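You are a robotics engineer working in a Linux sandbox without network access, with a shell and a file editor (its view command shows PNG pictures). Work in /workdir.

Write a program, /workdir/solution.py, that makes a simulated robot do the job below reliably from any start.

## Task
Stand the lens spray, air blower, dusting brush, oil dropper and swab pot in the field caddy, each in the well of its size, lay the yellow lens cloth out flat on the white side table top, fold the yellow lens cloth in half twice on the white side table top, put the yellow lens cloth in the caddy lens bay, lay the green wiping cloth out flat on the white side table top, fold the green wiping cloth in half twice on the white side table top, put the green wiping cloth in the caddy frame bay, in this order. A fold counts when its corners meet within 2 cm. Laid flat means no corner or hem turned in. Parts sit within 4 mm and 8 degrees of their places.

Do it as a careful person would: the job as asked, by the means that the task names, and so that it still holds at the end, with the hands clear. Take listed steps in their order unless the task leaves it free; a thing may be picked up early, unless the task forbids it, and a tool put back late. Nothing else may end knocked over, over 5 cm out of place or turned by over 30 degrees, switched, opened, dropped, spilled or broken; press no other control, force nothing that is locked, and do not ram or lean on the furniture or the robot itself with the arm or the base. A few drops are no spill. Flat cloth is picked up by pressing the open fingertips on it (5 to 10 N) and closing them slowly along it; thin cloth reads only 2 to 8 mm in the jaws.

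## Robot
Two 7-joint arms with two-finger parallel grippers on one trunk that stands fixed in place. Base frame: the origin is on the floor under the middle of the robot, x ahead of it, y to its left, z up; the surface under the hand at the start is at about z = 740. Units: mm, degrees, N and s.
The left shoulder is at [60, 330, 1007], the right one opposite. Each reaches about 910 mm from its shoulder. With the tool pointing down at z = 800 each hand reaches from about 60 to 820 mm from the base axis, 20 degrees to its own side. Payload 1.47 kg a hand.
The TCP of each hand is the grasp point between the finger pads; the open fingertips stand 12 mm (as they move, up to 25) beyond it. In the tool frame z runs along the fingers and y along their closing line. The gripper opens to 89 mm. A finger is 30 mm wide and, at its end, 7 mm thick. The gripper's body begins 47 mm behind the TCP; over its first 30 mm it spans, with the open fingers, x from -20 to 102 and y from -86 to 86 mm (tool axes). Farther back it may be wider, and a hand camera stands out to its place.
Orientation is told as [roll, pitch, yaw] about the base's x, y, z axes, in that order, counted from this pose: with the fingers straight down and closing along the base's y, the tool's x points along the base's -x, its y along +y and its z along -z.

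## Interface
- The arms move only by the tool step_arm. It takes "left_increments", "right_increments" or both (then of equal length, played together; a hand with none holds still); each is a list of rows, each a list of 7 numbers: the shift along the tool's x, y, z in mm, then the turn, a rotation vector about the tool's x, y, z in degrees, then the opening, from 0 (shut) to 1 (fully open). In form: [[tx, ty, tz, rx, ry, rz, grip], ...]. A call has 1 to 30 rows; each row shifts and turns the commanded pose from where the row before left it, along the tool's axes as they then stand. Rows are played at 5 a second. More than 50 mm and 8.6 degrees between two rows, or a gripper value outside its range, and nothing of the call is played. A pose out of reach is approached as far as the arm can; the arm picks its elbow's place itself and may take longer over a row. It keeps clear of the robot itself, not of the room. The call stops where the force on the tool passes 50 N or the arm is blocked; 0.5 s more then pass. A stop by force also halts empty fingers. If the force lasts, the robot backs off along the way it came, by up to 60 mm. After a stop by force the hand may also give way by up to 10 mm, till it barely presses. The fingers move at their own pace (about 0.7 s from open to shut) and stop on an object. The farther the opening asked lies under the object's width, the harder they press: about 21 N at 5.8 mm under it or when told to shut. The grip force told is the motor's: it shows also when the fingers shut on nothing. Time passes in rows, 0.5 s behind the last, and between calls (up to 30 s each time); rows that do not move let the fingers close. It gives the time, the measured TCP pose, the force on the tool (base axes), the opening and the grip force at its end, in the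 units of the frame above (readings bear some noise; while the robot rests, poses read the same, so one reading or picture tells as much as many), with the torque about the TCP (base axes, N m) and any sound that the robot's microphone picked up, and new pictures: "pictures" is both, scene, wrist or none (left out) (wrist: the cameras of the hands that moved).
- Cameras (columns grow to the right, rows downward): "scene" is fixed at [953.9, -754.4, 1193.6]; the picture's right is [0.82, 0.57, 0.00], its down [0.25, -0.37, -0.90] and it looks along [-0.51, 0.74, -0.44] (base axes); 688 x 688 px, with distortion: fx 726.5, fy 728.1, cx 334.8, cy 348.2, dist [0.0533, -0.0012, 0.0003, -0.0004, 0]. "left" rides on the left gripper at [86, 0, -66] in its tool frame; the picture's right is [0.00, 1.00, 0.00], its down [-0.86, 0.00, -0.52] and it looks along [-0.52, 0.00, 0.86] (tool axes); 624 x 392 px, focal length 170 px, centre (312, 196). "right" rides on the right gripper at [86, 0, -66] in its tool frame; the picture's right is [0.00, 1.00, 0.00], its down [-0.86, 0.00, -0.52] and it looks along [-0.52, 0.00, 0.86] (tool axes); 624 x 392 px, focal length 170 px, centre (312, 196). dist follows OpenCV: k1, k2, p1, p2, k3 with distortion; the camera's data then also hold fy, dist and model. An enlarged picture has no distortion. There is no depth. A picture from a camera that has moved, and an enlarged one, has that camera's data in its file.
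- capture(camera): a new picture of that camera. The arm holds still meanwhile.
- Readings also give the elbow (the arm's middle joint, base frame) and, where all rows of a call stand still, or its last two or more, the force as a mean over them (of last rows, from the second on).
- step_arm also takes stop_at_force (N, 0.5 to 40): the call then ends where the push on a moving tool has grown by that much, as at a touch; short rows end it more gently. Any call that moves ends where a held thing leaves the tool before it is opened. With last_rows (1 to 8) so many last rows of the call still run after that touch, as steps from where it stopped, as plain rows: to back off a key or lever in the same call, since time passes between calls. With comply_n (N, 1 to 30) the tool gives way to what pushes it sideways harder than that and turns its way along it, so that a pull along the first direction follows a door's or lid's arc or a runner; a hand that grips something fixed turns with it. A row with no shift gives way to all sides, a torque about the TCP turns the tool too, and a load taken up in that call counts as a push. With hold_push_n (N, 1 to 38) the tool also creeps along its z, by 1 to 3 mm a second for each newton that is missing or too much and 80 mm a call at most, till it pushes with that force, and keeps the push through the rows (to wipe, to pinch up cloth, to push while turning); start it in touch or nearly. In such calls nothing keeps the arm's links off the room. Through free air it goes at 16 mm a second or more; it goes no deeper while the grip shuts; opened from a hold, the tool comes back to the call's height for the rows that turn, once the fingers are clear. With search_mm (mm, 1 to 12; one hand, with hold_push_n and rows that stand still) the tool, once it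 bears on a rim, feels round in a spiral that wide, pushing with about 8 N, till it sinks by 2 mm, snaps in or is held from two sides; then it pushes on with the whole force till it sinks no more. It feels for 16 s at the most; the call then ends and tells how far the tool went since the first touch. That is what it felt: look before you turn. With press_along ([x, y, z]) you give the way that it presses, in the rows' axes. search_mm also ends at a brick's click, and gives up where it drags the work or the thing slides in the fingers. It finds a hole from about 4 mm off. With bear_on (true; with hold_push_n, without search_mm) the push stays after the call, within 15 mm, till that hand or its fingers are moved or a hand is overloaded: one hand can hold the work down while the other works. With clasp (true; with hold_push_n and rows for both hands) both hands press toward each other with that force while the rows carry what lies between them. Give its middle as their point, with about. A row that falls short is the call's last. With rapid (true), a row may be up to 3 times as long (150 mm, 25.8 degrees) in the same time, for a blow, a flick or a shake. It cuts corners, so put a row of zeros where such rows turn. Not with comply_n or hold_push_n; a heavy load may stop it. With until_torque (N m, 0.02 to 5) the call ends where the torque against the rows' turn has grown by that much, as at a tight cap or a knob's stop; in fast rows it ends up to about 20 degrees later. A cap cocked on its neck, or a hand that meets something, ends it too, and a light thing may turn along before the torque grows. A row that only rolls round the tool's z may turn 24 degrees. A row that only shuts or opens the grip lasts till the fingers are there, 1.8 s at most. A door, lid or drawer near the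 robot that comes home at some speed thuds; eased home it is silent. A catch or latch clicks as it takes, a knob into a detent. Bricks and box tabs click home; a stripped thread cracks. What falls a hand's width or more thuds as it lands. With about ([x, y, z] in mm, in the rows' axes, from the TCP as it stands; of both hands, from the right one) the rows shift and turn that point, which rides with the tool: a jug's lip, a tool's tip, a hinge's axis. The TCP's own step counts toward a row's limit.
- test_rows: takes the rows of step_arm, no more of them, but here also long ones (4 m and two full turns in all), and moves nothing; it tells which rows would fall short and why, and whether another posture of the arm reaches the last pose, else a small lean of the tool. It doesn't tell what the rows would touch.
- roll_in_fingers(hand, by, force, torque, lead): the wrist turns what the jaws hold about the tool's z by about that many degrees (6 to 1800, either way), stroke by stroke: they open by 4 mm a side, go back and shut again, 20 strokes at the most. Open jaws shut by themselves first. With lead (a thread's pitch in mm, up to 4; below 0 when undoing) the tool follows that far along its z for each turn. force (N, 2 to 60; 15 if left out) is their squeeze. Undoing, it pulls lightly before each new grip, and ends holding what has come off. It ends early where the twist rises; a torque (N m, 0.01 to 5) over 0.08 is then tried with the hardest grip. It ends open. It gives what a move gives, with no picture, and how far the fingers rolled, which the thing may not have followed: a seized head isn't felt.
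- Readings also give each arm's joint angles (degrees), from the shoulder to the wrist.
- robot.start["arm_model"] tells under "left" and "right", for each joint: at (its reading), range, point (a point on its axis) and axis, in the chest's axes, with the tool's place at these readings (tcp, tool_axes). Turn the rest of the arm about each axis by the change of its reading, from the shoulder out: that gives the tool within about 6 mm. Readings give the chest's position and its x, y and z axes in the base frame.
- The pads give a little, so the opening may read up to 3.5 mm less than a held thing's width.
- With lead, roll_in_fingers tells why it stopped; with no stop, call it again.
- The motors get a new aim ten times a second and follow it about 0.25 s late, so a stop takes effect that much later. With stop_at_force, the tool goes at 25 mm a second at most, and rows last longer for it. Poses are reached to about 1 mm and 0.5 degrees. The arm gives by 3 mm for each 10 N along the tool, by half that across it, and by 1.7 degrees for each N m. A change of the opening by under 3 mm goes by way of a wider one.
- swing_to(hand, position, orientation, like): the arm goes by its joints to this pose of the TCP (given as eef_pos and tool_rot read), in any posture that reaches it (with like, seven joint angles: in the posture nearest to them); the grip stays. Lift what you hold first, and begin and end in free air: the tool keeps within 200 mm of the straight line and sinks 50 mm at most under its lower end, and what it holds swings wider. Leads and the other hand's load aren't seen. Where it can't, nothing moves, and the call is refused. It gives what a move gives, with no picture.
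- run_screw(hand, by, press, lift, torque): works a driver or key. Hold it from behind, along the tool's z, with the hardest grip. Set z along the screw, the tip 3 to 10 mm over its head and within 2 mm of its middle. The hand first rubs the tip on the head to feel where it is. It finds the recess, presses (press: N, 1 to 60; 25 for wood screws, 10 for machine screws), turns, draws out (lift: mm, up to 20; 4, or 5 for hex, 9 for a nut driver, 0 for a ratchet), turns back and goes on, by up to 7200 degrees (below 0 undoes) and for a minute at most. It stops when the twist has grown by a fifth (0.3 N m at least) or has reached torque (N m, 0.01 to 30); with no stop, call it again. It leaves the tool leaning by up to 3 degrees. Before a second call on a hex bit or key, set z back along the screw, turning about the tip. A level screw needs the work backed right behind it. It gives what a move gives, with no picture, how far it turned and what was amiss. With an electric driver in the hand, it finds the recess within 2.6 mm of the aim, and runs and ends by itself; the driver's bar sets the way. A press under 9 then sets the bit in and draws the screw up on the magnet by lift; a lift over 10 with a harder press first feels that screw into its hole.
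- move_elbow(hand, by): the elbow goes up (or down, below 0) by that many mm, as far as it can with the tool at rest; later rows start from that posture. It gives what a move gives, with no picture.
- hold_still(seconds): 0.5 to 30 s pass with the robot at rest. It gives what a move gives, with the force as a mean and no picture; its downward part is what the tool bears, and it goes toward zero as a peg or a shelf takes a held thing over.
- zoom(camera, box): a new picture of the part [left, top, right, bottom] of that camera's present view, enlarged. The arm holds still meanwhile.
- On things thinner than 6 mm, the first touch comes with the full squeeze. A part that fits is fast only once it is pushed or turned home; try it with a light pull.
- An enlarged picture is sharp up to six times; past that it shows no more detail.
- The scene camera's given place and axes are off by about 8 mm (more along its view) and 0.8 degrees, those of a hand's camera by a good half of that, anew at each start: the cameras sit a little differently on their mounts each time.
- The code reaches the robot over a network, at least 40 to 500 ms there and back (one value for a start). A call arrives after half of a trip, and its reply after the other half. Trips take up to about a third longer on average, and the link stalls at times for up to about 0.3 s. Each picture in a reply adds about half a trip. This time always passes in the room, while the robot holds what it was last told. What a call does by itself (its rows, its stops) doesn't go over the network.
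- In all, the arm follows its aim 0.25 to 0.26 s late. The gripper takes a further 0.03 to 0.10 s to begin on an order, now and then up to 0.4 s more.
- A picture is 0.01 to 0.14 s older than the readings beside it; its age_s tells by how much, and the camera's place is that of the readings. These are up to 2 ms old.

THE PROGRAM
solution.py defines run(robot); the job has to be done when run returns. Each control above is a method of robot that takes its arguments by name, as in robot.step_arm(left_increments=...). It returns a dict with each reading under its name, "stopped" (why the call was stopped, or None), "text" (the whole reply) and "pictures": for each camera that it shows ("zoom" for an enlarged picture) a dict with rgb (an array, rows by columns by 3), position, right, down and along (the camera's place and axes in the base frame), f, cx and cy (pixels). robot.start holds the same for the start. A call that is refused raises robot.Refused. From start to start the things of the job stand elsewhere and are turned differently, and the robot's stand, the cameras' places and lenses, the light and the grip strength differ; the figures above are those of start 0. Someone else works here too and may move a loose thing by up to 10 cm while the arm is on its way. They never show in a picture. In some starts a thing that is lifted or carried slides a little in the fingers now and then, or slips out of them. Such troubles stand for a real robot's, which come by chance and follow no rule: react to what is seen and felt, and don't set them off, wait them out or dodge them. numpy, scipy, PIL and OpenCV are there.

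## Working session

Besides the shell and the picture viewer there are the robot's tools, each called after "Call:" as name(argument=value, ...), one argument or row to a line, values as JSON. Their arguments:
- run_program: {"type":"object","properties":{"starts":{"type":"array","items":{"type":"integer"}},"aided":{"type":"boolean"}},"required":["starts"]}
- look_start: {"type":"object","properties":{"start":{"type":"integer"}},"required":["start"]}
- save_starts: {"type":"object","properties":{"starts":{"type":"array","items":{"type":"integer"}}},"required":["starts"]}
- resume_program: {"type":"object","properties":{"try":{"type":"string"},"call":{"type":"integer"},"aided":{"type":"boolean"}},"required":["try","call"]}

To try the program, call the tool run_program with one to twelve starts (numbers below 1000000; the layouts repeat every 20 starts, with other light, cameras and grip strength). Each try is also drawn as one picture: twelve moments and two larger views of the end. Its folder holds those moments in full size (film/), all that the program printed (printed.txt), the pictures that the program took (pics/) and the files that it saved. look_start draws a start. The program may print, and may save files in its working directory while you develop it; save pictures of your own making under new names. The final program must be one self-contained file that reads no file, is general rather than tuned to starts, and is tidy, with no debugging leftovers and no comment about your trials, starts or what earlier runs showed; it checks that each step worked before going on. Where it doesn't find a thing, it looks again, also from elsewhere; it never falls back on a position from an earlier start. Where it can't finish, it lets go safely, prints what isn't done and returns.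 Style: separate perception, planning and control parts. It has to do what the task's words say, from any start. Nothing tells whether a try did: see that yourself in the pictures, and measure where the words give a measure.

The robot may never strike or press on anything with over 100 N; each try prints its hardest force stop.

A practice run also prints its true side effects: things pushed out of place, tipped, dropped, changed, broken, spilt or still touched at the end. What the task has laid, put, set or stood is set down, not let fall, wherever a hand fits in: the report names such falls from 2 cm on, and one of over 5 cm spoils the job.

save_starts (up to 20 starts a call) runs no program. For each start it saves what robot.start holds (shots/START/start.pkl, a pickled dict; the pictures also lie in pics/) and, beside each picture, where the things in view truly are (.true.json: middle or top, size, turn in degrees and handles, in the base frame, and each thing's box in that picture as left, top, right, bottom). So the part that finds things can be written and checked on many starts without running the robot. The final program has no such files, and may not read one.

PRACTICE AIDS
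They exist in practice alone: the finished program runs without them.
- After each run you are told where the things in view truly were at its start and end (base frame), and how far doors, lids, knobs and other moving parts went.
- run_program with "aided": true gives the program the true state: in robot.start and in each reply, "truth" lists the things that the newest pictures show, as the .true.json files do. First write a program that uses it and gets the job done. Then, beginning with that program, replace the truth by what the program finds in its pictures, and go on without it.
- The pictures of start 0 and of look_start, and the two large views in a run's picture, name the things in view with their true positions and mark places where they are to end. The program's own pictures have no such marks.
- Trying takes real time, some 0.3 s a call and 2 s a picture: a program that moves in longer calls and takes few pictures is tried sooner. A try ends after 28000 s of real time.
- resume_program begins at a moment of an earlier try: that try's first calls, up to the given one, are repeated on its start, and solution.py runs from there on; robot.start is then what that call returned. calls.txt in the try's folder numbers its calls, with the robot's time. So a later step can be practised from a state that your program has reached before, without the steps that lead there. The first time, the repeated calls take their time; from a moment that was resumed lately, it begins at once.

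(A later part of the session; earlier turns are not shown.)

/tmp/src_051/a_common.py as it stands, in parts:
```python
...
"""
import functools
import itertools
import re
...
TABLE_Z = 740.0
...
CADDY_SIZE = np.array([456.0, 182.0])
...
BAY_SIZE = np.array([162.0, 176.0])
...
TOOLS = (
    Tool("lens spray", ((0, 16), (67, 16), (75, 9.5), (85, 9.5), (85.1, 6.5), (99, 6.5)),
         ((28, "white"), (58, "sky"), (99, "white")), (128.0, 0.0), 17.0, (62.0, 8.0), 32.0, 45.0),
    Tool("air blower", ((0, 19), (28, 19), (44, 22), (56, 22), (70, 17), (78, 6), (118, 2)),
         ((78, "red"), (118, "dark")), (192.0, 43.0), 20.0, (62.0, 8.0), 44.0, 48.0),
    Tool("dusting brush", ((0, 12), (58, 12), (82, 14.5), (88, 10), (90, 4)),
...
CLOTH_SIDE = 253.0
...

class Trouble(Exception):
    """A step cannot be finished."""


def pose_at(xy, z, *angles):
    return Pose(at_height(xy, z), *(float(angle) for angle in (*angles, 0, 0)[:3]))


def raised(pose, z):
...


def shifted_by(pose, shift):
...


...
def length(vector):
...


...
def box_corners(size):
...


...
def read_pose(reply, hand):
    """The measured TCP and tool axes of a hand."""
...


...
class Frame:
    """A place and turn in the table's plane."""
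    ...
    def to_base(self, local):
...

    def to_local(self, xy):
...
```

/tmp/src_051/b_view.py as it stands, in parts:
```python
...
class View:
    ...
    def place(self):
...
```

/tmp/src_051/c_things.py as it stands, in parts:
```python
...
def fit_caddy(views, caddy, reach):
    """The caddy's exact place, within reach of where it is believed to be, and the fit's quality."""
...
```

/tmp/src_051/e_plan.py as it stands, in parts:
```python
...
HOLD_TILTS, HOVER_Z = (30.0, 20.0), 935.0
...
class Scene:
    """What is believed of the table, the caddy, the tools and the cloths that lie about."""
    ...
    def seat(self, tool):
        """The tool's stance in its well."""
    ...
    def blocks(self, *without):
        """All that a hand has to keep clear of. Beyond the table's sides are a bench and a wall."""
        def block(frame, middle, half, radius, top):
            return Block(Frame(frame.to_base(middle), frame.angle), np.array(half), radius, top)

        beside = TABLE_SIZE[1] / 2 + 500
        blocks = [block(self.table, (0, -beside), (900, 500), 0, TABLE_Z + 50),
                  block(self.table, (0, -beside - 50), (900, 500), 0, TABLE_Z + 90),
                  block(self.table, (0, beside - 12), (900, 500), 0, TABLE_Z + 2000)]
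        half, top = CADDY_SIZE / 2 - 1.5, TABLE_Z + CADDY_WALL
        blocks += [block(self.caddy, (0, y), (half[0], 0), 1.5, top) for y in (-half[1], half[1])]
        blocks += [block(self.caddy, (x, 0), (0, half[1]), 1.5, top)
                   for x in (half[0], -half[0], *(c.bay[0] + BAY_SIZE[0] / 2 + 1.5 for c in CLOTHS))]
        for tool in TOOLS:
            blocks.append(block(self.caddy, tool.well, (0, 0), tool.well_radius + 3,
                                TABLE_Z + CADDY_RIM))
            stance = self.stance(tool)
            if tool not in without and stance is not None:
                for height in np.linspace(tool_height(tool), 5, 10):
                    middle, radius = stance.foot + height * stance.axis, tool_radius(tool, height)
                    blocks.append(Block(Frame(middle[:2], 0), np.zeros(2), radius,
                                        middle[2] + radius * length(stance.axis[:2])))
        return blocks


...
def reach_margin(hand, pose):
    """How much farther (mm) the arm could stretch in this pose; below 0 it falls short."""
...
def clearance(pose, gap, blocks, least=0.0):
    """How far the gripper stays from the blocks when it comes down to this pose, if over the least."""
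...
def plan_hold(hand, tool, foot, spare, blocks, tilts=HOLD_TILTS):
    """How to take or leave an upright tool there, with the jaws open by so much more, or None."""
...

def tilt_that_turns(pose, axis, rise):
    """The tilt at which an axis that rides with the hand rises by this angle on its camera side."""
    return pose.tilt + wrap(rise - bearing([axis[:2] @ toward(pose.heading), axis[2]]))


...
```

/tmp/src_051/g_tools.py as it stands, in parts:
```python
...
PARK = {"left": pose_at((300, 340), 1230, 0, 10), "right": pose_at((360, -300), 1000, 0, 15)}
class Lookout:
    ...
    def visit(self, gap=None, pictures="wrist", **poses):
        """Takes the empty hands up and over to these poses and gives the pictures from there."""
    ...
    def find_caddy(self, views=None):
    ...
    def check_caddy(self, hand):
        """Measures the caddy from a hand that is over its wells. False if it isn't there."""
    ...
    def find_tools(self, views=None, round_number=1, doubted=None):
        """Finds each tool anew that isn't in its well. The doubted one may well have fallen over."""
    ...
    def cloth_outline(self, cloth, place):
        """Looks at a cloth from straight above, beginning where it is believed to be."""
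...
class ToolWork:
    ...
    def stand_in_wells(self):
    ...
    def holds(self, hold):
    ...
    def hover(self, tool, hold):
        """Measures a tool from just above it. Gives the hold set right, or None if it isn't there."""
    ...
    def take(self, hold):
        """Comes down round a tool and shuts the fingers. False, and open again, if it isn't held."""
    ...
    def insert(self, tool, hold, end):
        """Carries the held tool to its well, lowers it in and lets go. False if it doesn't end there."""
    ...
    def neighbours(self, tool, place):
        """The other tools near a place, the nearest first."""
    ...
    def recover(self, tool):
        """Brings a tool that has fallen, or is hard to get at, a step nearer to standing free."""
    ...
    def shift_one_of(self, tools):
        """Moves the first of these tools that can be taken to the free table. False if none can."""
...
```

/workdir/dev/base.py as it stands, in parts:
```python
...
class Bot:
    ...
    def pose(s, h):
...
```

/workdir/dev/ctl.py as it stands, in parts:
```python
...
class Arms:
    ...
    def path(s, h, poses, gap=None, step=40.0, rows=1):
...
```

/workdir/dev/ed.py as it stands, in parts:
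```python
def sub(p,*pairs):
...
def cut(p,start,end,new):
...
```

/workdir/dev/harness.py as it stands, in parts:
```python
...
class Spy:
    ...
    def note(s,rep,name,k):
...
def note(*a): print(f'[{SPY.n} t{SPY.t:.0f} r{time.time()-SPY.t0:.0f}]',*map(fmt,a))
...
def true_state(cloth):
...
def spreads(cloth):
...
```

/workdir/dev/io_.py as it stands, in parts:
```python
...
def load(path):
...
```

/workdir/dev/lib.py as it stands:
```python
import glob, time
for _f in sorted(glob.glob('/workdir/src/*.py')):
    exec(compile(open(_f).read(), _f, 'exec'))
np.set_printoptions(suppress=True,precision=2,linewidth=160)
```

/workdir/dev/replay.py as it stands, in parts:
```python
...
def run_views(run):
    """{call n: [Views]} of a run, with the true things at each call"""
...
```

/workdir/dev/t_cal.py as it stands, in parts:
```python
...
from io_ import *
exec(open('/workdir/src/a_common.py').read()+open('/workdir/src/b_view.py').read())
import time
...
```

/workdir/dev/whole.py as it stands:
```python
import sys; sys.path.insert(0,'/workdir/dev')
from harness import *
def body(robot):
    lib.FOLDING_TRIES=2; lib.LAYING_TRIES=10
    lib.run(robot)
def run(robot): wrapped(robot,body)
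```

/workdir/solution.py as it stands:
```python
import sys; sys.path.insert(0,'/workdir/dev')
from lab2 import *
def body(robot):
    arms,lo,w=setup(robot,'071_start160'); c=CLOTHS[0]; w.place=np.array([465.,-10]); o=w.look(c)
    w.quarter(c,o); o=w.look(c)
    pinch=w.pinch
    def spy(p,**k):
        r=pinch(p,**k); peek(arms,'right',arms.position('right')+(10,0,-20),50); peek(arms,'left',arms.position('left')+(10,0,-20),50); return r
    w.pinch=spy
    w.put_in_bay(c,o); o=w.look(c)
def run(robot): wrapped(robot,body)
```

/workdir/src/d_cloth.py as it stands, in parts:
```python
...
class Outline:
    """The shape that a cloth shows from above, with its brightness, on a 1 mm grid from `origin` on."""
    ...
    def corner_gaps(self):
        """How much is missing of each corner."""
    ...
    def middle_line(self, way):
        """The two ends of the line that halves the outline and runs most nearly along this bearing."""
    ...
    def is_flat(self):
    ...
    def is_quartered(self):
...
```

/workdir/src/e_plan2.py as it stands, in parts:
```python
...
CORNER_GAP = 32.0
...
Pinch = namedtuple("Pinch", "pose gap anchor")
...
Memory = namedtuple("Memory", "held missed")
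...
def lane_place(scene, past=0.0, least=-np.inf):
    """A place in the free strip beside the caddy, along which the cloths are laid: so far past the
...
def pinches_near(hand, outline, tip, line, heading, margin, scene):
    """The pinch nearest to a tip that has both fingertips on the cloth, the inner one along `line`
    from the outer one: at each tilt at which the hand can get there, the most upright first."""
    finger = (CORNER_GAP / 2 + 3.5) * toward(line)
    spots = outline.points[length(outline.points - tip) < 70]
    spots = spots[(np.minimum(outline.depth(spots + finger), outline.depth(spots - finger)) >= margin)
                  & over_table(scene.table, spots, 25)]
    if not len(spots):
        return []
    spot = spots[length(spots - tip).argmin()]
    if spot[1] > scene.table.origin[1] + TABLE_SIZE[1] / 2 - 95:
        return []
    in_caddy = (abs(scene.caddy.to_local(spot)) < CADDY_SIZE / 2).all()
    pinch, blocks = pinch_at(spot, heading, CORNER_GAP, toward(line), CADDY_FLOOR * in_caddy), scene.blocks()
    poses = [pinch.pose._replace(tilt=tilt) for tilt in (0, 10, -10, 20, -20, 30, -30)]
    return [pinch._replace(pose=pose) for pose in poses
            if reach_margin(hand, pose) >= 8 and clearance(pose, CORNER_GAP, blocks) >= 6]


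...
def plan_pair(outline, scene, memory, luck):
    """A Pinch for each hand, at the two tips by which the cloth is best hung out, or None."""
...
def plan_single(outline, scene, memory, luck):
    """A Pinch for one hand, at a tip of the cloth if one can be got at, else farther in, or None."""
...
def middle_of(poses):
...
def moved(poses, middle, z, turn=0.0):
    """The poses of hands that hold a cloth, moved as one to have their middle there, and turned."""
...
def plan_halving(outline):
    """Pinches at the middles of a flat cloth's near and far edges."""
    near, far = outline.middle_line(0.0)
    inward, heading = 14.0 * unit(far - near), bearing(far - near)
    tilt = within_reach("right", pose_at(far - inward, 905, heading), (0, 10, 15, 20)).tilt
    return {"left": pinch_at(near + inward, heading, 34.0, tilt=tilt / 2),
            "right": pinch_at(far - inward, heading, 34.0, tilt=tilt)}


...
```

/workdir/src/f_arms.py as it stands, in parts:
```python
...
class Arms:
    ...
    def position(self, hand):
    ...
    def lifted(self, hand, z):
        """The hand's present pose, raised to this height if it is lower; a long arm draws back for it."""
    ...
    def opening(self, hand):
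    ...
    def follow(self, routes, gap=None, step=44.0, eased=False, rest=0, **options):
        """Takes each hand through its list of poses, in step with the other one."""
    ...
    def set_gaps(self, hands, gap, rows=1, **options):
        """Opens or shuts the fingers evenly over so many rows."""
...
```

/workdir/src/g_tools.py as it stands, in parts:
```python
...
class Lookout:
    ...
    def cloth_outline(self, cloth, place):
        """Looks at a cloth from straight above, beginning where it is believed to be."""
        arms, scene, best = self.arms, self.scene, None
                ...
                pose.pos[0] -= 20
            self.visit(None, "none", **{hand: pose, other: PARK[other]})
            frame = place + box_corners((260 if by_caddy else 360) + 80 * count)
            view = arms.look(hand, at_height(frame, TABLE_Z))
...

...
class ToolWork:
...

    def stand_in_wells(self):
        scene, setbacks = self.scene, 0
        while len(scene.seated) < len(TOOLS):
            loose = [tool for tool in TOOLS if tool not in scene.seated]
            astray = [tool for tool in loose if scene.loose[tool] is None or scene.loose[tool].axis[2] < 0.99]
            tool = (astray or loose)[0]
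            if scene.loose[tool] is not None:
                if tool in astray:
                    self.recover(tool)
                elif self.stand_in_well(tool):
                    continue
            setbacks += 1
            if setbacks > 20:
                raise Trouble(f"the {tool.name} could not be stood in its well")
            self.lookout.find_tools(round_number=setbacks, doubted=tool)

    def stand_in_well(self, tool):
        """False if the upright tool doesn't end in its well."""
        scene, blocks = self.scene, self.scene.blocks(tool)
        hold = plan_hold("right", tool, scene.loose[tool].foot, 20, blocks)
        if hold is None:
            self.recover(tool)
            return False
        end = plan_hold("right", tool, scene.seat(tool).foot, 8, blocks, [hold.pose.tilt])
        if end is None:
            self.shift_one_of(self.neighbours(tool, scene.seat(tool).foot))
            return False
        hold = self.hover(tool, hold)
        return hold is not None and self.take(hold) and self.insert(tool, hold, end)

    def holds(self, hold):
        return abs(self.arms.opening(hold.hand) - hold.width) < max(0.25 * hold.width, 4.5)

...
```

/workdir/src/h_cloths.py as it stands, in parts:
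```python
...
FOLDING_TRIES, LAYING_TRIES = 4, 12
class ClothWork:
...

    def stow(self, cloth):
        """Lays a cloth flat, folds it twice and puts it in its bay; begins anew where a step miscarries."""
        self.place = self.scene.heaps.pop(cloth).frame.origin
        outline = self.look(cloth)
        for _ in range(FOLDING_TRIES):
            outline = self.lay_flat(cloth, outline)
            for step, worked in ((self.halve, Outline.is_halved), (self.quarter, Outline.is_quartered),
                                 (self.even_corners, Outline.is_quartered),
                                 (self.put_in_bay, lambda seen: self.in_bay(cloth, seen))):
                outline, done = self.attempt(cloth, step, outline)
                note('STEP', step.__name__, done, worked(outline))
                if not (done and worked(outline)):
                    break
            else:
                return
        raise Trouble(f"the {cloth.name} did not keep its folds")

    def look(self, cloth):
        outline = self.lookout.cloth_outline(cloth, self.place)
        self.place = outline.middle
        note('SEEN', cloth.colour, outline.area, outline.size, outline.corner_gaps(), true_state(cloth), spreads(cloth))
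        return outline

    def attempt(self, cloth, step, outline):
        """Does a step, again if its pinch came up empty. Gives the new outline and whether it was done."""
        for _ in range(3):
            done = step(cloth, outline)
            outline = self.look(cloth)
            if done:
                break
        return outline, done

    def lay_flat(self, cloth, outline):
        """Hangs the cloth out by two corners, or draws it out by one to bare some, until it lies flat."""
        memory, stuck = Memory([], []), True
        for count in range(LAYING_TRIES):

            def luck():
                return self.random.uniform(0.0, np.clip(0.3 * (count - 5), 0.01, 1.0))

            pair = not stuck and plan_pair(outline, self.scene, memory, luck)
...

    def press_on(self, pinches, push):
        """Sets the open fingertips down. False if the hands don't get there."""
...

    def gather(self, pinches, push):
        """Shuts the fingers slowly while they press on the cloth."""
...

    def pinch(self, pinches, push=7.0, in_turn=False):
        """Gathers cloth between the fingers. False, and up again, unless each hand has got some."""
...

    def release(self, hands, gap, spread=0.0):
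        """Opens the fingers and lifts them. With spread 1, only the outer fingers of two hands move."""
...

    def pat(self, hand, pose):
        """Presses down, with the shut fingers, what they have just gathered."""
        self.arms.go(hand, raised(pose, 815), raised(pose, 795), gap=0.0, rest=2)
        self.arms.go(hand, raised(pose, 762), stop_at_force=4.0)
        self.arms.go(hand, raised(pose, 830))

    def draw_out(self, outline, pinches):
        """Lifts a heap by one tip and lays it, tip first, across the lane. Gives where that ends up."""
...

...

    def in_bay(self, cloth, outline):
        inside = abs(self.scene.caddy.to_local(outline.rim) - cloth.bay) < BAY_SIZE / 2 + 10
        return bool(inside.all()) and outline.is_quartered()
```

```bash
cd /workdir; grep -n "def fit_caddy" -B32 -A32 src/c_things.py; python3 - <<'E'
import json,glob
f=sorted(glob.glob('/workdir/shots/0/**/*scene*.true.json',recursive=True))[0]
T=json.load(open(f)); T=T if isinstance(T,list) else T.get('things',T)
for t in T:
    if not any(k in t['name'] for k in('cloth','spray','blower','brush','dropper','pot')): print({k:v for k,v in t.items() if k!='box'})
E
grep "caddy" runs/071_start170/printed.txt | head -8
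```

```text
61-        if scores.max() > best[0]:
62-            best = scores.max(), Frame(grid.reshape(-1, 3)[scores.argmax(), :2], angle)
63-    return best[1] if best[0] > 0.25 else None
64-
65-
66-def find_caddy(views):
67-    """The caddy, roughly, by the five bright rims of its empty wells."""
68-    step = 2.0
69-    grid = plane_grid(ROOM_LOW, ROOM_HIGH, step, TABLE_Z + CADDY_RIM)
70-    light, weights = 0.0, 1e-12
71-    for view in views:
72-        weight = (view.sample(view.free, grid) > 0.99) * (length(grid - view.place) / 300) ** -6.0
73-        light = light + weight * np.log(view.sample(view.grey, grid) + 20)
74-        weights = weights + weight
75-    light = (light / weights).astype(np.float32)
76-    radius = length(plane_grid((-40, -40), (41, 41), step, 0.0))
77-    rims = []
78-    for tool in TOOLS:
79-        rings = [np.exp(-((radius - tool.well_radius - 1.5 - off) / 1.5) ** 2) for off in (0, -4, 4)]
80-        on, inside, outside = (cv2.filter2D(light, -1, ring / ring.sum()) for ring in rings)
81-        rims.append(cv2.dilate(on - np.maximum(inside, outside), np.ones((3, 3))))
82-    middle = np.mean([tool.well for tool in TOOLS], axis=0)
83-    best = (-np.inf, None)
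84-    for angle in np.arange(-180.0, 180.0, 3.0):
85-        scores = sum(np.minimum(shifted(rim, turned(angle) @ (tool.well - middle) / step), 0.3)
86-                     for tool, rim in zip(TOOLS, rims)) / len(TOOLS)
87-        if scores.max() > best[0]:
88-            place = grid.reshape(-1, 3)[scores.argmax(), :2]
89-            best = scores.max(), Frame(place - turned(angle) @ middle, angle)
90-    return best[1] if best[0] > 0.1 else None
91-
92-
93:def fit_caddy(views, caddy, reach):
94-    """The caddy's exact place, within reach of where it is believed to be, and the fit's quality."""
95-    middle = np.mean([tool.well for tool in TOOLS], axis=0)
96-    rims = [(points + tool.well, tangents) for tool in TOOLS for wall in (0.0, 3.0)
97-            for points, tangents in [circle(tool.well_radius + wall, 5.0)]]
98-    walls = rectangle(CADDY_SIZE, 12.0)
99-    points = np.vstack([at_height(part - middle, TABLE_Z + CADDY_RIM) for part, _ in rims]
100-                       + [at_height(walls[0] - middle, TABLE_Z + CADDY_WALL)])
101-    tangents = at_height(np.vstack([part for _, part in rims] + [walls[1]]), 0.0)
102-
103-    def score(trials, blur):
104-        turns = Rotation.from_euler("z", trials[:, 2:], degrees=True).as_matrix().transpose(0, 2, 1)
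105-        placed = points @ turns + at_height(trials, 0.0)[:, None]
106-        return np.mean([view.edge_support(placed, tangents @ turns, blur) for view in views], axis=0)
107-
108-    found = np.r_[caddy.to_base(middle), caddy.angle]
109-    while True:
110-        found, quality = best_on_grid(lambda trials: score(trials, reach / 8), found,
111-                                      (reach, reach, reach / 2), 9)
112-        if reach < 0.6:
113-            return Frame(found[:2] - turned(found[2]) @ middle, found[2]), quality
114-        reach /= 3
115-
116-
117-def tool_radius(tool, heights):
118-    return np.interp(heights, *np.transpose(tool.profile), left=0.0, right=0.0)
119-
120-
121-def tool_height(tool):
122-    return float(tool.profile[-1][0])
123-
124-
125-def tool_edges(tool, stance, eye):
{'name': 'white side table top', 'top': [610.0, 98.0, 740.0], 'size': [763.0, 570.0], 'yaw': -90.0}
{'name': 'caddy lens bay', 'top': [444.0, -177.0, 744.0], 'size': [176.0, 162.0], 'yaw': -90.0}
{'name': 'caddy frame bay', 'top': [609.0, -177.0, 744.0], 'size': [176.0, 162.0], 'yaw': -90.0}
{'name': 'field caddy', 'centre': [588.0, -177.0, 757.0], 'size': [182.0, 456.0, 34.0], 'yaw': -90.0, 'tilt': 0, 'foot_top_z': [740.0, 774.0]}
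{'name': 'stub aerial', 'centre': [545.0, -349.0, 795.0], 'size': [13.0, 13.0, 50.0], 'yaw': -90.0, 'tilt': 0, 'foot_top_z': [770.0, 820.0]}
{'name': 'green key cap', 'centre': [383.0, -365.0, 775.0], 'size': [15.0, 15.0, 11.0], 'yaw': -90.0, 'tilt': 0, 'foot_top_z': [770.0, 781.0]}
{'name': 'stub aerial', 'centre': [545.0, -393.0, 795.0], 'size': [13.0, 13.0, 50.0], 'yaw': -90.0, 'tilt': 0, 'foot_top_z': [770.0, 820.0]}
{'name': 'round cell', 'centre': [433.0, -415.0, 781.0], 'size': [65.0, 18.0, 18.0], 'yaw': -90.0, 'tilt': 0, 'foot_top_z': [772.0, 790.0]}
{'name': 'round cell', 'centre': [485.0, -415.0, 781.0], 'size': [65.0, 18.0, 18.0], 'yaw': -90.0, 'tilt': 0, 'foot_top_z': [772.0, 790.0]}
[15 t32 r48] caddy [487.7,-125.2] -0.37 0.68
[90 t269 r304]   caddy [-6.8,-6.3] -1.06 0.12
[99 t294 r327] caddy [494.3,-158.5] -0.04 0.74
[110 t319 r350]   caddy [0.1,0.3] -0.04 0.65
[114 t326 r357]   caddy [0.1,0.1] 0.03 0.66
[123 t341 r372]   caddy [-0.3,-0.7] 0.17 0.43
[127 t348 r378]   caddy [0.4,0.7] 0.03 0.49
[136 t363 r391]   caddy [-0.3,-0.4] -0.04 0.47
```

```bash
cd /workdir; cat > /tmp/r2.py <<'E'
import sys; sys.path.insert(0,'/workdir/dev')
from lib import *
for tb in ((510,148),(560,98),(660,98)):
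  for dy,dx in ((0,0),(-31,0),(-50,0),(0,-80),(0,60),(90,0)):
    sc=Scene(); sc.table=Frame(tb,0); sc.caddy=Frame(np.add(tb,(-22+dx,-275+dy)),0); out=[]
    for tool in TOOLS:
        r=[]
        for tilt in (30,20,10):
            e=plan_hold('right',tool,sc.seat(tool).foot,8,sc.blocks(tool),[tilt]); r.append('-' if e is None else '%d'%clearance(e.pose,e.gap,sc.blocks(tool)))
        out.append('/'.join(r)); sc.seated.add(tool)
    print(tb,dx,dy,out)
E
python3 /tmp/r2.py
```

```text
(510, 148) 0 0 ['8/9/11', '9/11/13', '3/1/2', '2/4/4', '15/14/18']
(510, 148) 0 -31 ['8/9/11', '10/11/13', '4/2/2', '1/-/-', '14/16/15']
(510, 148) 0 -50 ['8/9/7', '9/11/13', '4/1/2', '-/-/-', '6/9/10']
(510, 148) -80 0 ['8/9/11', '10/11/13', '4/2/2', '2/4/3', '14/13/17']
(510, 148) 60 0 ['8/9/6', '10/11/13', '4/2/2', '2/4/4', '14/15/19']
(510, 148) 0 90 ['8/9/11', '10/11/13', '4/2/2', '2/4/4', '13/16/16']
(560, 98) 0 0 ['8/9/7', '10/11/13', '4/1/2', '2/4/4', '15/14/18']
(560, 98) 0 -31 ['8/9/6', '10/11/13', '4/2/2', '1/-/-', '14/14/15']
(560, 98) 0 -50 ['8/9/7', '9/11/13', '3/1/2', '-/-/-', '6/8/9']
(560, 98) -80 0 ['8/9/11', '9/11/13', '4/2/2', '2/4/3', '14/14/18']
(560, 98) 60 0 ['8/9/6', '10/11/-', '4/2/2', '2/4/4', '14/15/-']
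(560, 98) 0 90 ['8/9/6', '9/11/13', '4/2/2', '2/4/4', '14/13/17']
(660, 98) 0 0 ['8/9/6', '10/-/-', '4/2/2', '2/4/4', '14/15/-']
(660, 98) 0 -31 ['8/9/7', '9/-/-', '4/1/2', '-/-/-', '8/3/-']
(660, 98) 0 -50 ['8/9/6', '10/11/-', '4/2/2', '-/-/-', '3/3/-']
(660, 98) -80 0 ['8/9/6', '10/11/13', '4/2/2', '2/4/4', '14/15/18']
(660, 98) 60 0 ['8/9/-', '-/-/-', '3/-/-', '2/4/-', '-/-/-']
(660, 98) 0 90 ['8/9/-', '10/-/-', '4/2/-', '2/4/4', '15/-/-']
```

```bash
cd /workdir; cat > /tmp/r2.py <<'E'
import sys; sys.path.insert(0,'/workdir/dev')
from lib import *
S,B,U,D,P=TOOLS
for tb in ((510,148),(660,98)):
  for dy,dx in ((-31,0),(-60,0),(0,70)):
   for order in ((S,B,U,D,P),(B,U,D,S,P)):
    sc=Scene(); sc.table=Frame(tb,0); sc.caddy=Frame(np.add(tb,(-22+dx,-275+dy)),0); out=[]
    for tool in order:
        r=[]
        for tilt in (30,20,40,50):
            e=plan_hold('right',tool,sc.seat(tool).foot,8,sc.blocks(tool),[tilt]); r.append('-' if e is None else '%d(%d)'%(clearance(e.pose,e.gap,sc.blocks(tool)),e.pose.heading))
        out.append(tool.name.split()[1][:3]+' '+'/'.join(r)); sc.seated.add(tool)
    print(tb,dx,dy,out)
E
python3 /tmp/r2.py; grep -n "CADDY\|caddy" src/c_things.py | head -20; ls runs/071_start170/film
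```

```text
(510, 148) 0 -31 ['spr 8(12)/9(2)/8(17)/9(17)', 'blo 10(14)/11(19)/9(-55)/8(-50)', 'bru 4(-2)/2(-2)/4(2)/5(2)', 'dro 1(91)/-/-/-', 'pot 14(76)/16(81)/10(61)/1(-23)']
(510, 148) 0 -31 ['blo 10(19)/11(19)/9(19)/10(19)', 'bru 5(2)/2(2)/5(17)/5(22)', 'dro 1(91)/-/-/-', 'spr 6(17)/9(132)/7(17)/9(12)', 'pot 14(76)/16(81)/10(61)/1(-23)']
(510, 148) 0 -60 ['spr 8(14)/9(0)/8(14)/9(14)', 'blo 9(16)/11(16)/9(-53)/9(-53)', 'bru 3(0)/1(0)/5(0)/5(5)', 'dro -/-/-/-', 'pot 3(-25)/8(-85)/3(-25)/2(-25)']
(510, 148) 0 -60 ['blo 10(16)/11(16)/9(16)/10(16)', 'bru 5(5)/3(0)/5(20)/5(20)', 'dro -/-/-/-', 'spr 6(19)/9(129)/8(14)/9(14)', 'pot 3(-25)/8(-85)/3(-25)/2(-25)']
(510, 148) 70 0 ['spr 8(12)/9(-2)/8(17)/9(17)', 'blo 10(14)/11(19)/3(19)/8(-50)', 'bru 4(-2)/2(-2)/4(2)/5(2)', 'dro 2(12)/4(12)/3(12)/4(12)', 'pot 14(-6)/15(8)/15(68)/8(53)']
(510, 148) 70 0 ['blo 10(19)/11(19)/9(19)/10(19)', 'bru 5(2)/2(-2)/5(17)/5(22)', 'dro 2(12)/4(12)/3(12)/4(12)', 'spr 7(17)/4(22)/7(17)/9(12)', 'pot 14(-6)/15(8)/15(68)/8(53)']
(660, 98) 0 -31 ['spr 8(9)/9(0)/8(9)/9(9)', 'blo 9(12)/-/3(22)/2(-42)', 'bru 4(0)/1(0)/4(0)/5(4)', 'dro -/-/-/-', 'pot 8(-39)/3(5)/10(60)/1(-19)']
(660, 98) 0 -31 ['blo 10(12)/-/9(12)/10(12)', 'bru 6(4)/3(0)/5(14)/5(14)', 'dro -/-/-/-', 'spr 6(19)/4(19)/8(14)/9(14)', 'pot 8(-39)/3(5)/10(60)/1(-19)']
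(660, 98) 0 -60 ['spr 8(7)/9(2)/8(7)/9(7)', 'blo 10(15)/11(10)/3(20)/8(-49)', 'bru 4(-2)/2(-2)/5(2)/5(2)', 'dro -/-/-/-', 'pot 2(-21)/3(-21)/3(-21)/2(-26)']
(660, 98) 0 -60 ['blo 10(10)/11(10)/9(10)/10(10)', 'bru 5(7)/2(2)/5(12)/5(12)', 'dro -/-/-/-', 'spr 7(17)/4(22)/7(17)/9(12)', 'pot 2(-21)/3(-21)/3(-21)/2(-26)']
(660, 98) 70 0 ['spr 8(11)/-/8(11)/9(11)', 'blo -/-/-/-', 'bru 3(0)/-/5(0)/5(5)', 'dro 2(6)/-/3(6)/4(6)', 'pot -/-/6(-7)/1(37)']
(660, 98) 70 0 ['blo -/-/-/10(13)', 'bru 5(5)/-/5(15)/5(15)', 'dro 2(6)/-/3(6)/4(6)', 'spr 5(16)/-/8(16)/8(11)', 'pot -/-/6(-7)/1(37)']
2:# Perception: table, caddy and tools
66:def find_caddy(views):
67:    """The caddy, roughly, by the five bright rims of its empty wells."""
69:    grid = plane_grid(ROOM_LOW, ROOM_HIGH, step, TABLE_Z + CADDY_RIM)
93:def fit_caddy(views, caddy, reach):
94:    """The caddy's exact place, within reach of where it is believed to be, and the fit's quality."""
98:    walls = rectangle(CADDY_SIZE, 12.0)
99:    points = np.vstack([at_height(part - middle, TABLE_Z + CADDY_RIM) for part, _ in rims]
100:                       + [at_height(walls[0] - middle, TABLE_Z + CADDY_WALL)])
108:    found = np.r_[caddy.to_base(middle), caddy.angle]
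00_0s.png
01_46s.png
02_77s.png
03_141s.png
04_221s.png
05_322s.png
06_400s.png
07_555s.png
08_774s.png
09_1010s.png
10_1122s.png
11_1267s.png
```

View /workdir/start0/pics/000_right.png

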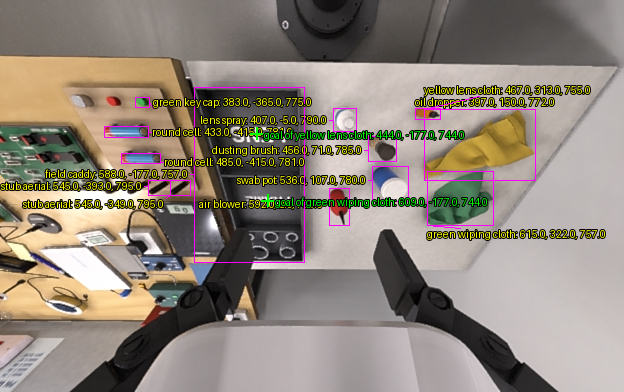

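```bash
cd /workdir; cat > /tmp/mv.py <<'E'
import pickle,glob,numpy as np
for d in sorted(glob.glob('/workdir/runs/0*')):
    try: L=pickle.load(open(d+'/log.pkl','rb'))['log']
    except Exception: continue
    if L[0]['rep'].get('t',1)>0: continue
    last={}; touched={}; out=[]
    for e in L:
        r=e['rep']
        for n,(c,t,k) in last.items():
            for h in('left','right'):
                if h+'_eef_pos' in r and np.linalg.norm(np.array(r[h+'_eef_pos'])[:2]-c[:2])<(150 if 'cloth' in n else 60) and r[h+'_eef_pos'][2]<830 and n!='field caddy': touched[n]=1
        for x in r.get('truth',[]):
            if 'centre' not in x: continue
            n=x['name']; c=np.array(x['centre'])
            if n in last and not touched.get(n) and np.linalg.norm((c-last[n][0])[:2])>15 and not any(k in n for k in('aerial','cell','cap')): out.append((n,(c-last[n][0]).tolist(),int(last[n][1]),int(r.get('t',0)),e['n'],x.get('yaw')))
            last[n]=(c,r.get('t',0),e['n'])
    print(d[-12:],int(L[-1]['rep'].get('t',0)),out) if out else print(d[-3:],end=' ')
E
python3 /tmp/mv.py
```

```text
rt0 rt1 t10 t11 t12 rt2 rt3 rt4 rt6 rt7 rt8 rt9 t12 t13 t14 t15 t17 t18 t19 rt3 t12 t13 t14 /021_start15 537 [('swab pot', [65.0, -16.0, 0.0], 191, 193, 54, 11.0)]
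t17 t18 t19 rt3 100 101 102 104 105 106 108 110 112 114 115 118 047_start120 0 [('field caddy', [8.0, -32.0, 0.0], 58, 62, 21, -90.0)]
121 122 124 125 126 128 130 132 134 135 138 120 121 122 124 125 126 128 048_start130 671 [('swab pot', [9.0, -30.0, 0.0], 0, 135, 72, -176.0), ('swab pot', [4.0, -38.0, 0.0], 135, 138, 73, -177.0)]
132 134 135 138 140 141 142 143 144 145 146 147 148 149 150 151 152 153 071_start154 685 [('field caddy', [-107.0, 338.0, 170.0], 580, 585, 231, -139.0), ('field caddy', [-9.0, 15.0, 3.0], 585, 587, 232, -138.0), ('field caddy', [355.0, -269.0, -173.0], 588, 593, 234, -125.0)]
155 156 157 158 159 160 161 168 071_start170 1266 [('field caddy', [6.0, -32.0, 0.0], 55, 59, 23, -90.0)]
```

```bash
cd /workdir; cat > /tmp/tq.py <<'E'
import sys; sys.path.insert(0,'/workdir/dev')
from lib import *
import pickle
rows=[]
for d in sorted(glob.glob('/workdir/runs/071*')):
    L=pickle.load(open(d+'/log.pkl','rb'))['log']
    for i,e in enumerate(L[:-1]):
        if e['args'].get('hold_push_n')==7.0 and 'hold_push_n' not in L[i-1]['args']:
            j=i+1
            for h in HANDS:
                p,A=read_pose(e['rep'],h)
                if p[2]>790 or abs(e['rep'][h+'_finger_gap']-32)>1.5: continue
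                F=np.array(e['rep'][h+'_force'])-L[i-2]['rep'][h+'_force']*np.zeros(3); T=np.array(e['rep'][h+'_wrist_torque']); T0=np.array(L[i-1]['rep'][h+'_wrist_torque'])
                q=read_pose(L[j]['rep'],h)[0]; s=np.sign((q-p)@A[:,1])  # side of the anchored finger
                rows.append((L[j]['rep'][h+'_finger_gap'],F[2],s*(T@A[:,0]),s*(T0@A[:,0]),p[2],np.degrees(np.arcsin(A[2,0])),s*np.degrees(np.arcsin(A[2,1])),int(d[-3:]),e['n']))
R=np.array(rows); R=R[R[:,0].argsort()]
print('gap Fz tq tq0 z tilt anchorup'); print(np.round(R[:28],2)); 
for lo,hi in((1.5,2.4),(2.4,3.5),(3.5,10)):
    k=(R[:,0]>=lo)&(R[:,0]<hi); print(lo,k.sum(),np.percentile(R[k,2],(5,25,50,75,95)),np.percentile(R[k,3],(5,50,95)),np.percentile(R[k,1],(5,50,95)))
E
python3 /tmp/tq.py
```

```text
gap Fz tq tq0 z tilt anchorup
[[  0.     5.    -0.05   0.02 766.2    0.2   -0.1  152.   121.  ]
 [  0.     6.    -0.04   0.01 766.    -0.1   -0.   152.   132.  ]
 [  0.     5.1    0.1   -0.02 768.7   -0.1    0.1  153.   381.  ]
 [  0.     8.7    0.15  -0.02 766.8   -0.2    0.   153.   132.  ]
 [  0.     3.7    0.11   0.02 769.6   -0.2   -0.4  154.   216.  ]
 [  0.    -0.5   -0.01  -0.   767.1   -0.1   -0.   154.   262.  ]
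 [  0.     7.3   -0.12  -0.01 770.9    9.8   -0.1  158.   500.  ]
 [  0.     6.6    0.18   0.   766.7   -0.1   -0.3  158.   135.  ]
 [  0.     6.6   -0.13  -0.01 767.1   -0.2    0.3  159.   141.  ]
 [  0.     5.7    0.01  -0.01 766.1    0.2   -0.   161.   135.  ]
 [  0.     9.5    0.01  -0.02 766.7   -0.1   -0.   168.   253.  ]
 [  0.1    7.2   -0.14   0.01 766.9    0.5    0.1  152.   152.  ]
 [  0.2    8.1   -0.05   0.01 768.6    0.     0.   158.   511.  ]
 [  0.2    5.7    0.     0.01 766.1    0.4    0.1  161.   188.  ]
 [  0.3    8.6   -0.23  -0.04 767.7   -0.1    0.2  160.   400.  ]
 [  0.3    6.4   -0.04  -0.   766.     0.     0.   168.   149.  ]
 [  0.5    5.6    0.03  -0.   766.3    0.2    0.1  168.   117.  ]
 [  0.9    4.    -0.06  -0.05 766.5    0.3    0.1  159.   141.  ]
 [  0.9    5.1   -0.03  -0.01 766.1   -0.1    0.1  158.   110.  ]
 [  1.1    6.7    0.04  -0.03 766.     0.3   -0.2  168.   202.  ]
 [  1.2   10.6    0.13  -0.03 765.8   -0.1    0.   159.   105.  ]
 [  1.3    6.4    0.03  -0.   766.     0.1   -0.2  157.   107.  ]
 [  1.3    5.3   -0.12   0.02 766.3    0.2    0.2  158.   148.  ]
 [  1.4    5.7    0.07   0.   766.3    0.2    0.1  156.   138.  ]
 [  1.4    3.5    0.02  -0.02 765.9   -0.1   -0.1  153.    96.  ]
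 [  1.4    6.3   -0.15   0.02 767.8    9.8   -0.2  154.   128.  ]
 [  1.5    5.7    0.06   0.02 765.9    0.1    0.   160.   112.  ]
 [  1.5    7.5    0.05   0.03 769.5  -20.1    0.28 154.   128.  ]]
1.5 88 [-0.14 -0.07  0.02  0.08  0.14] [-0.03  0.    0.03] [3.78 6.55 8.6 ]
2.4 40 [-0.12 -0.09 -0.    0.06  0.09] [-0.05  0.    0.03] [4.09 5.7  7.71]
3.5 26 [-0.2  -0.12 -0.05  0.02  0.12] [-0.02  0.    0.02] [5.33 6.55 9.28]
```

```bash
cd /workdir; python3 - <<'E'
import sys; sys.path.insert(0,'dev')
from ed import *
sub('src/a_common.py',('''class Trouble(Exception):
    """A step cannot be finished."""
''','''class Trouble(Exception):
    """A step cannot be finished."""


class Blocked(Exception):
    """A hand that carried a cloth has met something."""
'''))
sub('src/e_plan.py',('''        blocks = [block(self.table, (0, -beside), (900, 500), 0, TABLE_Z + 50),''',
'''        overhang = min(self.table.to_local(self.caddy.to_base(box_corners(CADDY_SIZE)))[:, 1].min() - 515, -beside)
        blocks = [block(self.table, (0, overhang), (900, 500), 0, TABLE_Z + 50),'''),
('''def tilt_that_turns(''','''def plan_seating(tool, scene, without=()):
    """How the right hand takes an upright tool and leaves it in its well, as two Holds, or None."""
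    blocks = scene.blocks(tool, *without)
    for tilts in (HOLD_TILTS, *([tilt] for tilt in (*HOLD_TILTS, 40.0, 50.0))):
        hold = plan_hold("right", tool, scene.loose[tool].foot, 20, blocks, tilts)
        end = hold and plan_hold("right", tool, scene.seat(tool).foot, 8, blocks, [hold.pose.tilt])
        if end:
            return hold, end
    return None


def tilt_that_turns('''))
cut('src/g_tools.py','    def stand_in_wells','    def holds(','''    def stand_in_wells(self):
        scene, setbacks, tool = self.scene, 0, None
        while len(scene.seated) < len(TOOLS):
            loose = [each for each in (tool, *TOOLS) if each in TOOLS and each not in scene.seated]
            astray = [each for each in loose if scene.loose[each] is None or scene.loose[each].axis[2] < 0.99]
            tool = (astray or loose)[0]
            if scene.loose[tool] is not None:
                if tool in astray:
                    self.recover(tool)
                elif self.stand_in_well(tool):
                    continue
            setbacks += 1
            if setbacks > 25:
                raise Trouble(f"the {tool.name} could not be stood in its well")
            self.lookout.find_tools(round_number=setbacks, doubted=tool)

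    def stand_in_well(self, tool):
        """False if the upright tool doesn't end in its well."""
        scene = self.scene
        plan = plan_seating(tool, scene)
        if plan is None:
            near = self.neighbours(tool, scene.seat(tool).foot)
            if not self.shift_one_of([other for other in near if plan_seating(tool, scene, [other])]):
                self.recover(tool)
            return False
        hold = self.hover(tool, plan[0])
        return hold is not None and self.take(hold) and self.insert(tool, hold, plan[1])

''')
sub('src/g_tools.py',('''            self.visit(None, "none", **{hand: pose, other: PARK[other]})
''','''            if length(arms.position(hand) - arms.position(other)) < 230:
                self.visit(None, "none", **{hand: arms.lifted(hand, HOVER_Z), other: PARK[other]})
            self.visit(None, "none", **{hand: pose, other: PARK[other]})
'''))
sub('src/e_plan2.py',('''    return [pinch._replace(pose=pose) for pose in poses
            if reach_margin(hand, pose) >= 8 and clearance(pose, CORNER_GAP, blocks) >= 6]
''','''    return [pinch._replace(pose=pose) for pose in poses if is_free(hand, pose, CORNER_GAP, blocks)]


def is_free(hand, pose, gap, blocks):
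    """Whether a hand can get to a pinch and has nothing but cloth between its fingers."""
    return reach_margin(hand, pose) >= 8 and all(clearance(pose, each, blocks) >= 6 for each in (gap, gap / 2, 0))


def wider_pinch(hand, pinch, scene):
    """A second try at a tip: wider, farther in, and with both fingers sweeping. None if there is no room."""
    pose = shifted_by(pinch.pose, 9 * pinch.anchor)
    return Pinch(pose, 44.0, np.zeros(2)) if is_free(hand, pose, 44.0, scene.blocks()) else None
'''),
('''    near, far = outline.middle_line(0.0)
    inward, heading = 14.0''','''    near, far = np.add(outline.middle_line(0.0), (0.0, 1.7))
    inward, heading = 14.0'''))
cut('src/h_cloths.py','    def stow(self','    def press_on','''    def stow(self, cloth):
        """Lays a cloth flat, folds it twice and puts it in its bay; begins anew where a step miscarries."""
        self.place = self.scene.heaps.pop(cloth).frame.origin
        outline = self.look(cloth)
        for _ in range(FOLDING_TRIES):
            outline = self.lay_flat(cloth, outline)
            for step, worked in ((self.halve, Outline.is_halved), (self.quarter, Outline.is_quartered),
                                 (self.even_corners, Outline.is_quartered),
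                                 (self.put_in_bay, lambda seen: self.in_bay(cloth, seen))):
                outline, done = self.attempt(cloth, step, outline)
                note('STEP', step.__name__, done, worked(outline))
                if not (done and worked(outline)):
                    break
            else:
                return
        raise Trouble(f"the {cloth.name} did not keep its folds")

    def look(self, cloth):
        outline = self.lookout.cloth_outline(cloth, self.place)
        self.place = outline.middle
        note('SEEN', cloth.colour, outline.area, outline.size, outline.corner_gaps(), true_state(cloth), spreads(cloth))
        return outline

    def attempt(self, cloth, step, outline):
        """Does a step, again if its pinch came up empty. Gives the new outline and whether it was done."""
        for _ in range(3):
            try:
                done = step(cloth, outline)
            except Blocked:
                return self.look(cloth), False
            outline = self.look(cloth)
            if done:
                break
        return outline, done

    def lay_flat(self, cloth, outline):
        """Hangs the cloth out by two corners, or draws it out by one to bare some, until it lies flat."""
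        memory, vain = Memory([], []), 2 * (outline.area < 0.4 * CLOTH_SIDE ** 2)
        for count in range(LAYING_TRIES):

            def luck():
                return self.random.uniform(0.0, np.clip(0.3 * (count - 5), 0.01, 1.0))

            pair = vain < 2 and plan_pair(outline, self.scene, memory, luck)
            pinches = pair or plan_single(outline, self.scene, memory, luck)
            if pinches is None:
                raise Trouble(f"the {cloth.name} lies out of reach")
            if self.pinch(pinches, twice=True):
                with contextlib.suppress(Blocked):
                    memory = Memory((self.hang_out if pair else self.draw_out)(outline, pinches), [])
            else:
                memory.missed.extend(pinches[hand].pose.pos[:2] for hand in self.missed)
            before, outline = outline, self.look(cloth)
            if outline.is_flat():
                return outline
            vain = vain + 1 if pair and outline.area < min(0.6 * CLOTH_SIDE ** 2, 1.12 * before.area) else 0
        raise Trouble(f"the {cloth.name} could not be laid flat")

    def empty(self, hands, least=0.85):
        return [hand for hand in hands if self.arms.opening(hand) < least]

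    def held(self, hands):
        return {hand: self.arms.pose[hand] for hand in hands}

    def move(self, *keys, **options):
        """Takes the hands through these sets of poses, and on to the last if the cloth slips on the way.
        If they meet something, they lay the cloth down in the lane instead."""
        routes = {hand: [key[hand] for key in keys] for hand in keys[0]}
        for _ in range(3):
            stopped = self.arms.follow(routes, eased=True, **options)
            if not stopped:
                return
            if "left the tool" not in stopped:
                break
            routes = {hand: route[-1:] for hand, route in routes.items()}
        poses, self.place = self.held(routes), lane_place(self.scene, 150, 460)
        keys = [moved(poses, place, z) for place, z in ((middle_of(poses), 960), (self.place, 960), (self.place, 785))]
        self.arms.follow({hand: [key[hand] for key in keys] for hand in poses}, eased=True)
        self.release(poses, CORNER_GAP)
        raise Blocked

''')
cut('src/h_cloths.py','    def pinch(self','    def release','''    def pinch(self, pinches, push=7.0, in_turn=False, twice=False):
        """Gathers cloth between the fingers. False, and up again, unless each hand has got some."""
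        arms, gap, self.missed = self.arms, next(iter(pinches.values())).gap, list(pinches)
        if not self.press_on(pinches, push):
            return False
        if in_turn:
            self.gather({"right": pinches["right"]}, push)
            arms.set_gaps(["left"], gap, 3, hold_push_n=push)
        self.gather({"left": pinches["left"]} if in_turn else pinches, push)
        note('  pinched', [(arms.opening(hand), arms.position(hand)) for hand in pinches])
        for hand in self.empty(pinches, 1.5) if twice else []:
            wider = wider_pinch(hand, pinches[hand], self.scene)
            if wider is not None:
                arms.go(hand, raised(arms.pose[hand], wider.pose.pos[2] + 22), gap=wider.gap, step=8)
                arms.go(hand, raised(wider.pose, wider.pose.pos[2] + 22), wider.pose, rest=1)
                arms.set_gaps([hand], wider.gap, 3, hold_push_n=10.0)
                self.gather({hand: wider}, 10.0)
                note('  again', hand, arms.opening(hand))
        self.missed = self.empty(pinches)
        if not self.missed:
            return True
        note('  not pinched')
        self.release(pinches, gap)
        return False

''')
cut('src/h_cloths.py','    def pat(self','    def draw_out','''    def pat(self, hand, pose):
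        """Presses down, with the nearly shut fingers, what they have just gathered."""
        self.arms.go(hand, raised(pose, 835), raised(pose, 835), raised(pose, 795), gap=12.0, step=14)
        self.arms.go(hand, raised(pose, 762), stop_at_force=4.0)
        self.arms.go(hand, raised(pose, 830))

''')
cut('src/h_cloths.py','    def in_bay',None,'''    def in_bay(self, cloth, outline):
        if not self.lookout.check_caddy("right"):
            self.lookout.find_caddy()
        inside = abs(self.scene.caddy.to_local(outline.rim) - cloth.bay) < BAY_SIZE / 2 + 10
        return bool(inside.all()) and outline.is_quartered()
''')
sub('src/h_cloths.py',('''                note('STEP', step.__name__, done, worked(outline))
                if not (done and worked(outline)):
''','''                done = done and worked(outline)
                note('STEP', step.__name__, done, done)
                if not done:
'''))
sub('src/a_common.py',('import functools\n','import contextlib\nimport functools\n'))
E
cat /tmp/t6.py | head -60; cat > /tmp/c1.py <<'E'
import sys; sys.path.insert(0,'/workdir/dev')
from replay import *
for run in ('071_start155','071_start170'):
    V,TT,L=run_views(run)
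    ns=[n for n in sorted(V) if len(V[n])==2]
    for a,b in list(zip(ns,ns[1:]))[-12:]:
        if b-a<=3:
            v=V[a]+V[b]; c=find_caddy(v); t=TT[b]['field caddy']['centre']
            print(run,a,b,c and (c.origin-t[:2],c.angle, fit_caddy(sorted(v,key=lambda view: length(view.place[:2] - c.to_base((150, 0))))[:3],c,8.)[1]))
E
python3 /tmp/c1.py
```

```text
import sys; sys.path.insert(0,'/workdir/dev')
from fake import *
verbose=len(sys.argv)>1
for n in ([int(a) for a in sys.argv[1:]] or (0,1,4,5,6,8,10,14,18)):
    R=Fake(n); lib.note=(lambda *a:print(R.n,*a)) if verbose else lambda *a:None
    if verbose:
        rep=R.rep
        def rp(*a):
            r=rep(*a); print(R.n,'R',np.round(R.p['right'][0]),np.round(R.q['right']),' L',np.round(R.p['left'][0]),np.round(r['left_elbow'][1])); return r
        R.rep=rp
    T=truth0(n); arms=Arms(R); lo=Lookout(arms); sc=lo.scene; tb=np.array(T['white side table top']['top'][:2]); sc.table=Frame(tb,0); sc.caddy=Frame(tb+(-22,-275),0); sc.seated=set(TOOLS)
    side={h:np.sign(arms.pose[h].heading) for h in HANDS}
    arms.go("left", pose_at((500,280), 1020, 150*side['left'])); arms.lean_elbow("left",42); R.maxy=0; lo.visit(left=pose_at((460,270),980,0),right=pose_at((440,-110),980,0))
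    near=lane_place(sc); w=ClothWork(arms,lo)
    for c,h in zip(CLOTHS,((-143,215),(5,224))):
        sc.heaps[c]=Block(Frame(tb+h,0),0,0,0)
        nr=lane_place(sc,30,310)
        seq=[poly(tb+h+np.array([[-80,20],[0,60],[70,30],[60,-50],[-20,-50]])),poly(nr+np.array([[30,170],[190,110],[275,-105],[70,-30]])),
             poly(near+np.array([[85,125],[290,125],[330,80],[330,-80],[290,-125],[85,-125]])),poly(near+(185,0)+box_corners(253)),poly(lane_place(sc,148,450)-(0,80)+box_corners((253,126))),
             *[poly(near+(145,-75)+box_corners(128))]*2,poly(sc.caddy.to_base(c.bay)+box_corners(124))]
        def look(cloth,place):
            by=sc.caddy.to_local(place)[1]<91; hand,other=HANDS[::-1] if by else HANDS; lo.visit(None,'none',**{hand:viewing_pose(place,290 if by else 370,0,10),other:PARK[other]}); return seq.pop(0)
        lo.cloth_outline=look; w.stow(c)
    print(n,tb,"lean",round(R.ml),'calls',R.n,'max elbow y',round(R.maxy),"j6",round(R.j6),len(R.warn),R.warn[:1],R.warn[-1:])
071_start155 28 29 (array([-1.39,  7.04]), -3.0, 0.7938603016009272)
071_start155 48 50 (array([-1.39,  7.04]), -3.0, 0.7968421218870763)
071_start155 50 51 (array([-1.39,  5.04]), -3.0, 0.8048351146545786)
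071_start155 70 72 (array([-1.39,  7.04]), -3.0, 0.7956399998386727)
071_start155 225 227 (array([-1.6, -2. ]), 0.0, 0.43666499051927077)
071_start155 227 228 (array([-1.6, -2. ]), 0.0, 0.4390370967812622)
071_start155 228 229 (array([-1.6,  0. ]), 0.0, 0.4533460067532426)
071_start155 229 231 (array([-1.6,  0. ]), 0.0, 0.45745122689861706)
071_start155 231 233 (array([-1.6,  0. ]), 0.0, 0.4625604648780977)
071_start170 453 455 (array([-1.39,  9.04]), -3.0, 0.5858828328674904)
071_start170 481 483 (array([-1.6, -1. ]), 0.0, 0.571419499370171)
071_start170 483 484 (array([-1.6, -1. ]), 0.0, 0.4493038886458578)
071_start170 511 512 (array([-1.6, -1. ]), 0.0, 0.5861185407775209)
071_start170 537 538 (array([-1.6, -1. ]), 0.0, 0.5777312496137537)
071_start170 564 566 (array([-1.6, -1. ]), 0.0, 0.584718495725592)
071_start170 566 568 (array([-1.6, -1. ]), 0.0, 0.5445054934752814)
```

```bash
cd /workdir; sed -i 's/lo.cloth_outline=look; w.stow(c)/lo.cloth_outline=look; lo.check_caddy=lambda h:True; w.stow(c)/; s/poly(near+(145,-75)+box_corners(128))/poly(lane_place(sc,70,400)+(58,-70)+box_corners(128))/' /tmp/t6.py; time python3 /tmp/t6.py 2>&1 | cut -c1-250; cp dev/whole.py solution.py; sed -i 's/LAYING_TRIES=10/LAYING_TRIES=9/' solution.py
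```

```text
0 [610.  98.] lean -16 calls 158 max elbow y 246 j6 17 0 [] []
1 [660.  98.] lean -22 calls 157 max elbow y 247 j6 20 0 [] []
4 [560. 198.] lean -21 calls 188 max elbow y 258 j6 19 0 [] []
5 [560.  98.] lean -24 calls 180 max elbow y 254 j6 16 0 [] []
6 [560. 148.] lean -22 calls 185 max elbow y 249 j6 17 0 [] []
8 [510.  99.] lean -32 calls 183 max elbow y 269 j6 16 0 [] []
10 [510. 148.] lean -29 calls 176 max elbow y 268 j6 17 0 [] []
14 [610. 148.] lean -22 calls 160 max elbow y 244 j6 17 0 [] []
18 [610.  99.] lean -23 calls 161 max elbow y 246 j6 16 0 [] []
real	1m5.033s
user	1m4.636s
sys	0m0.421s
```

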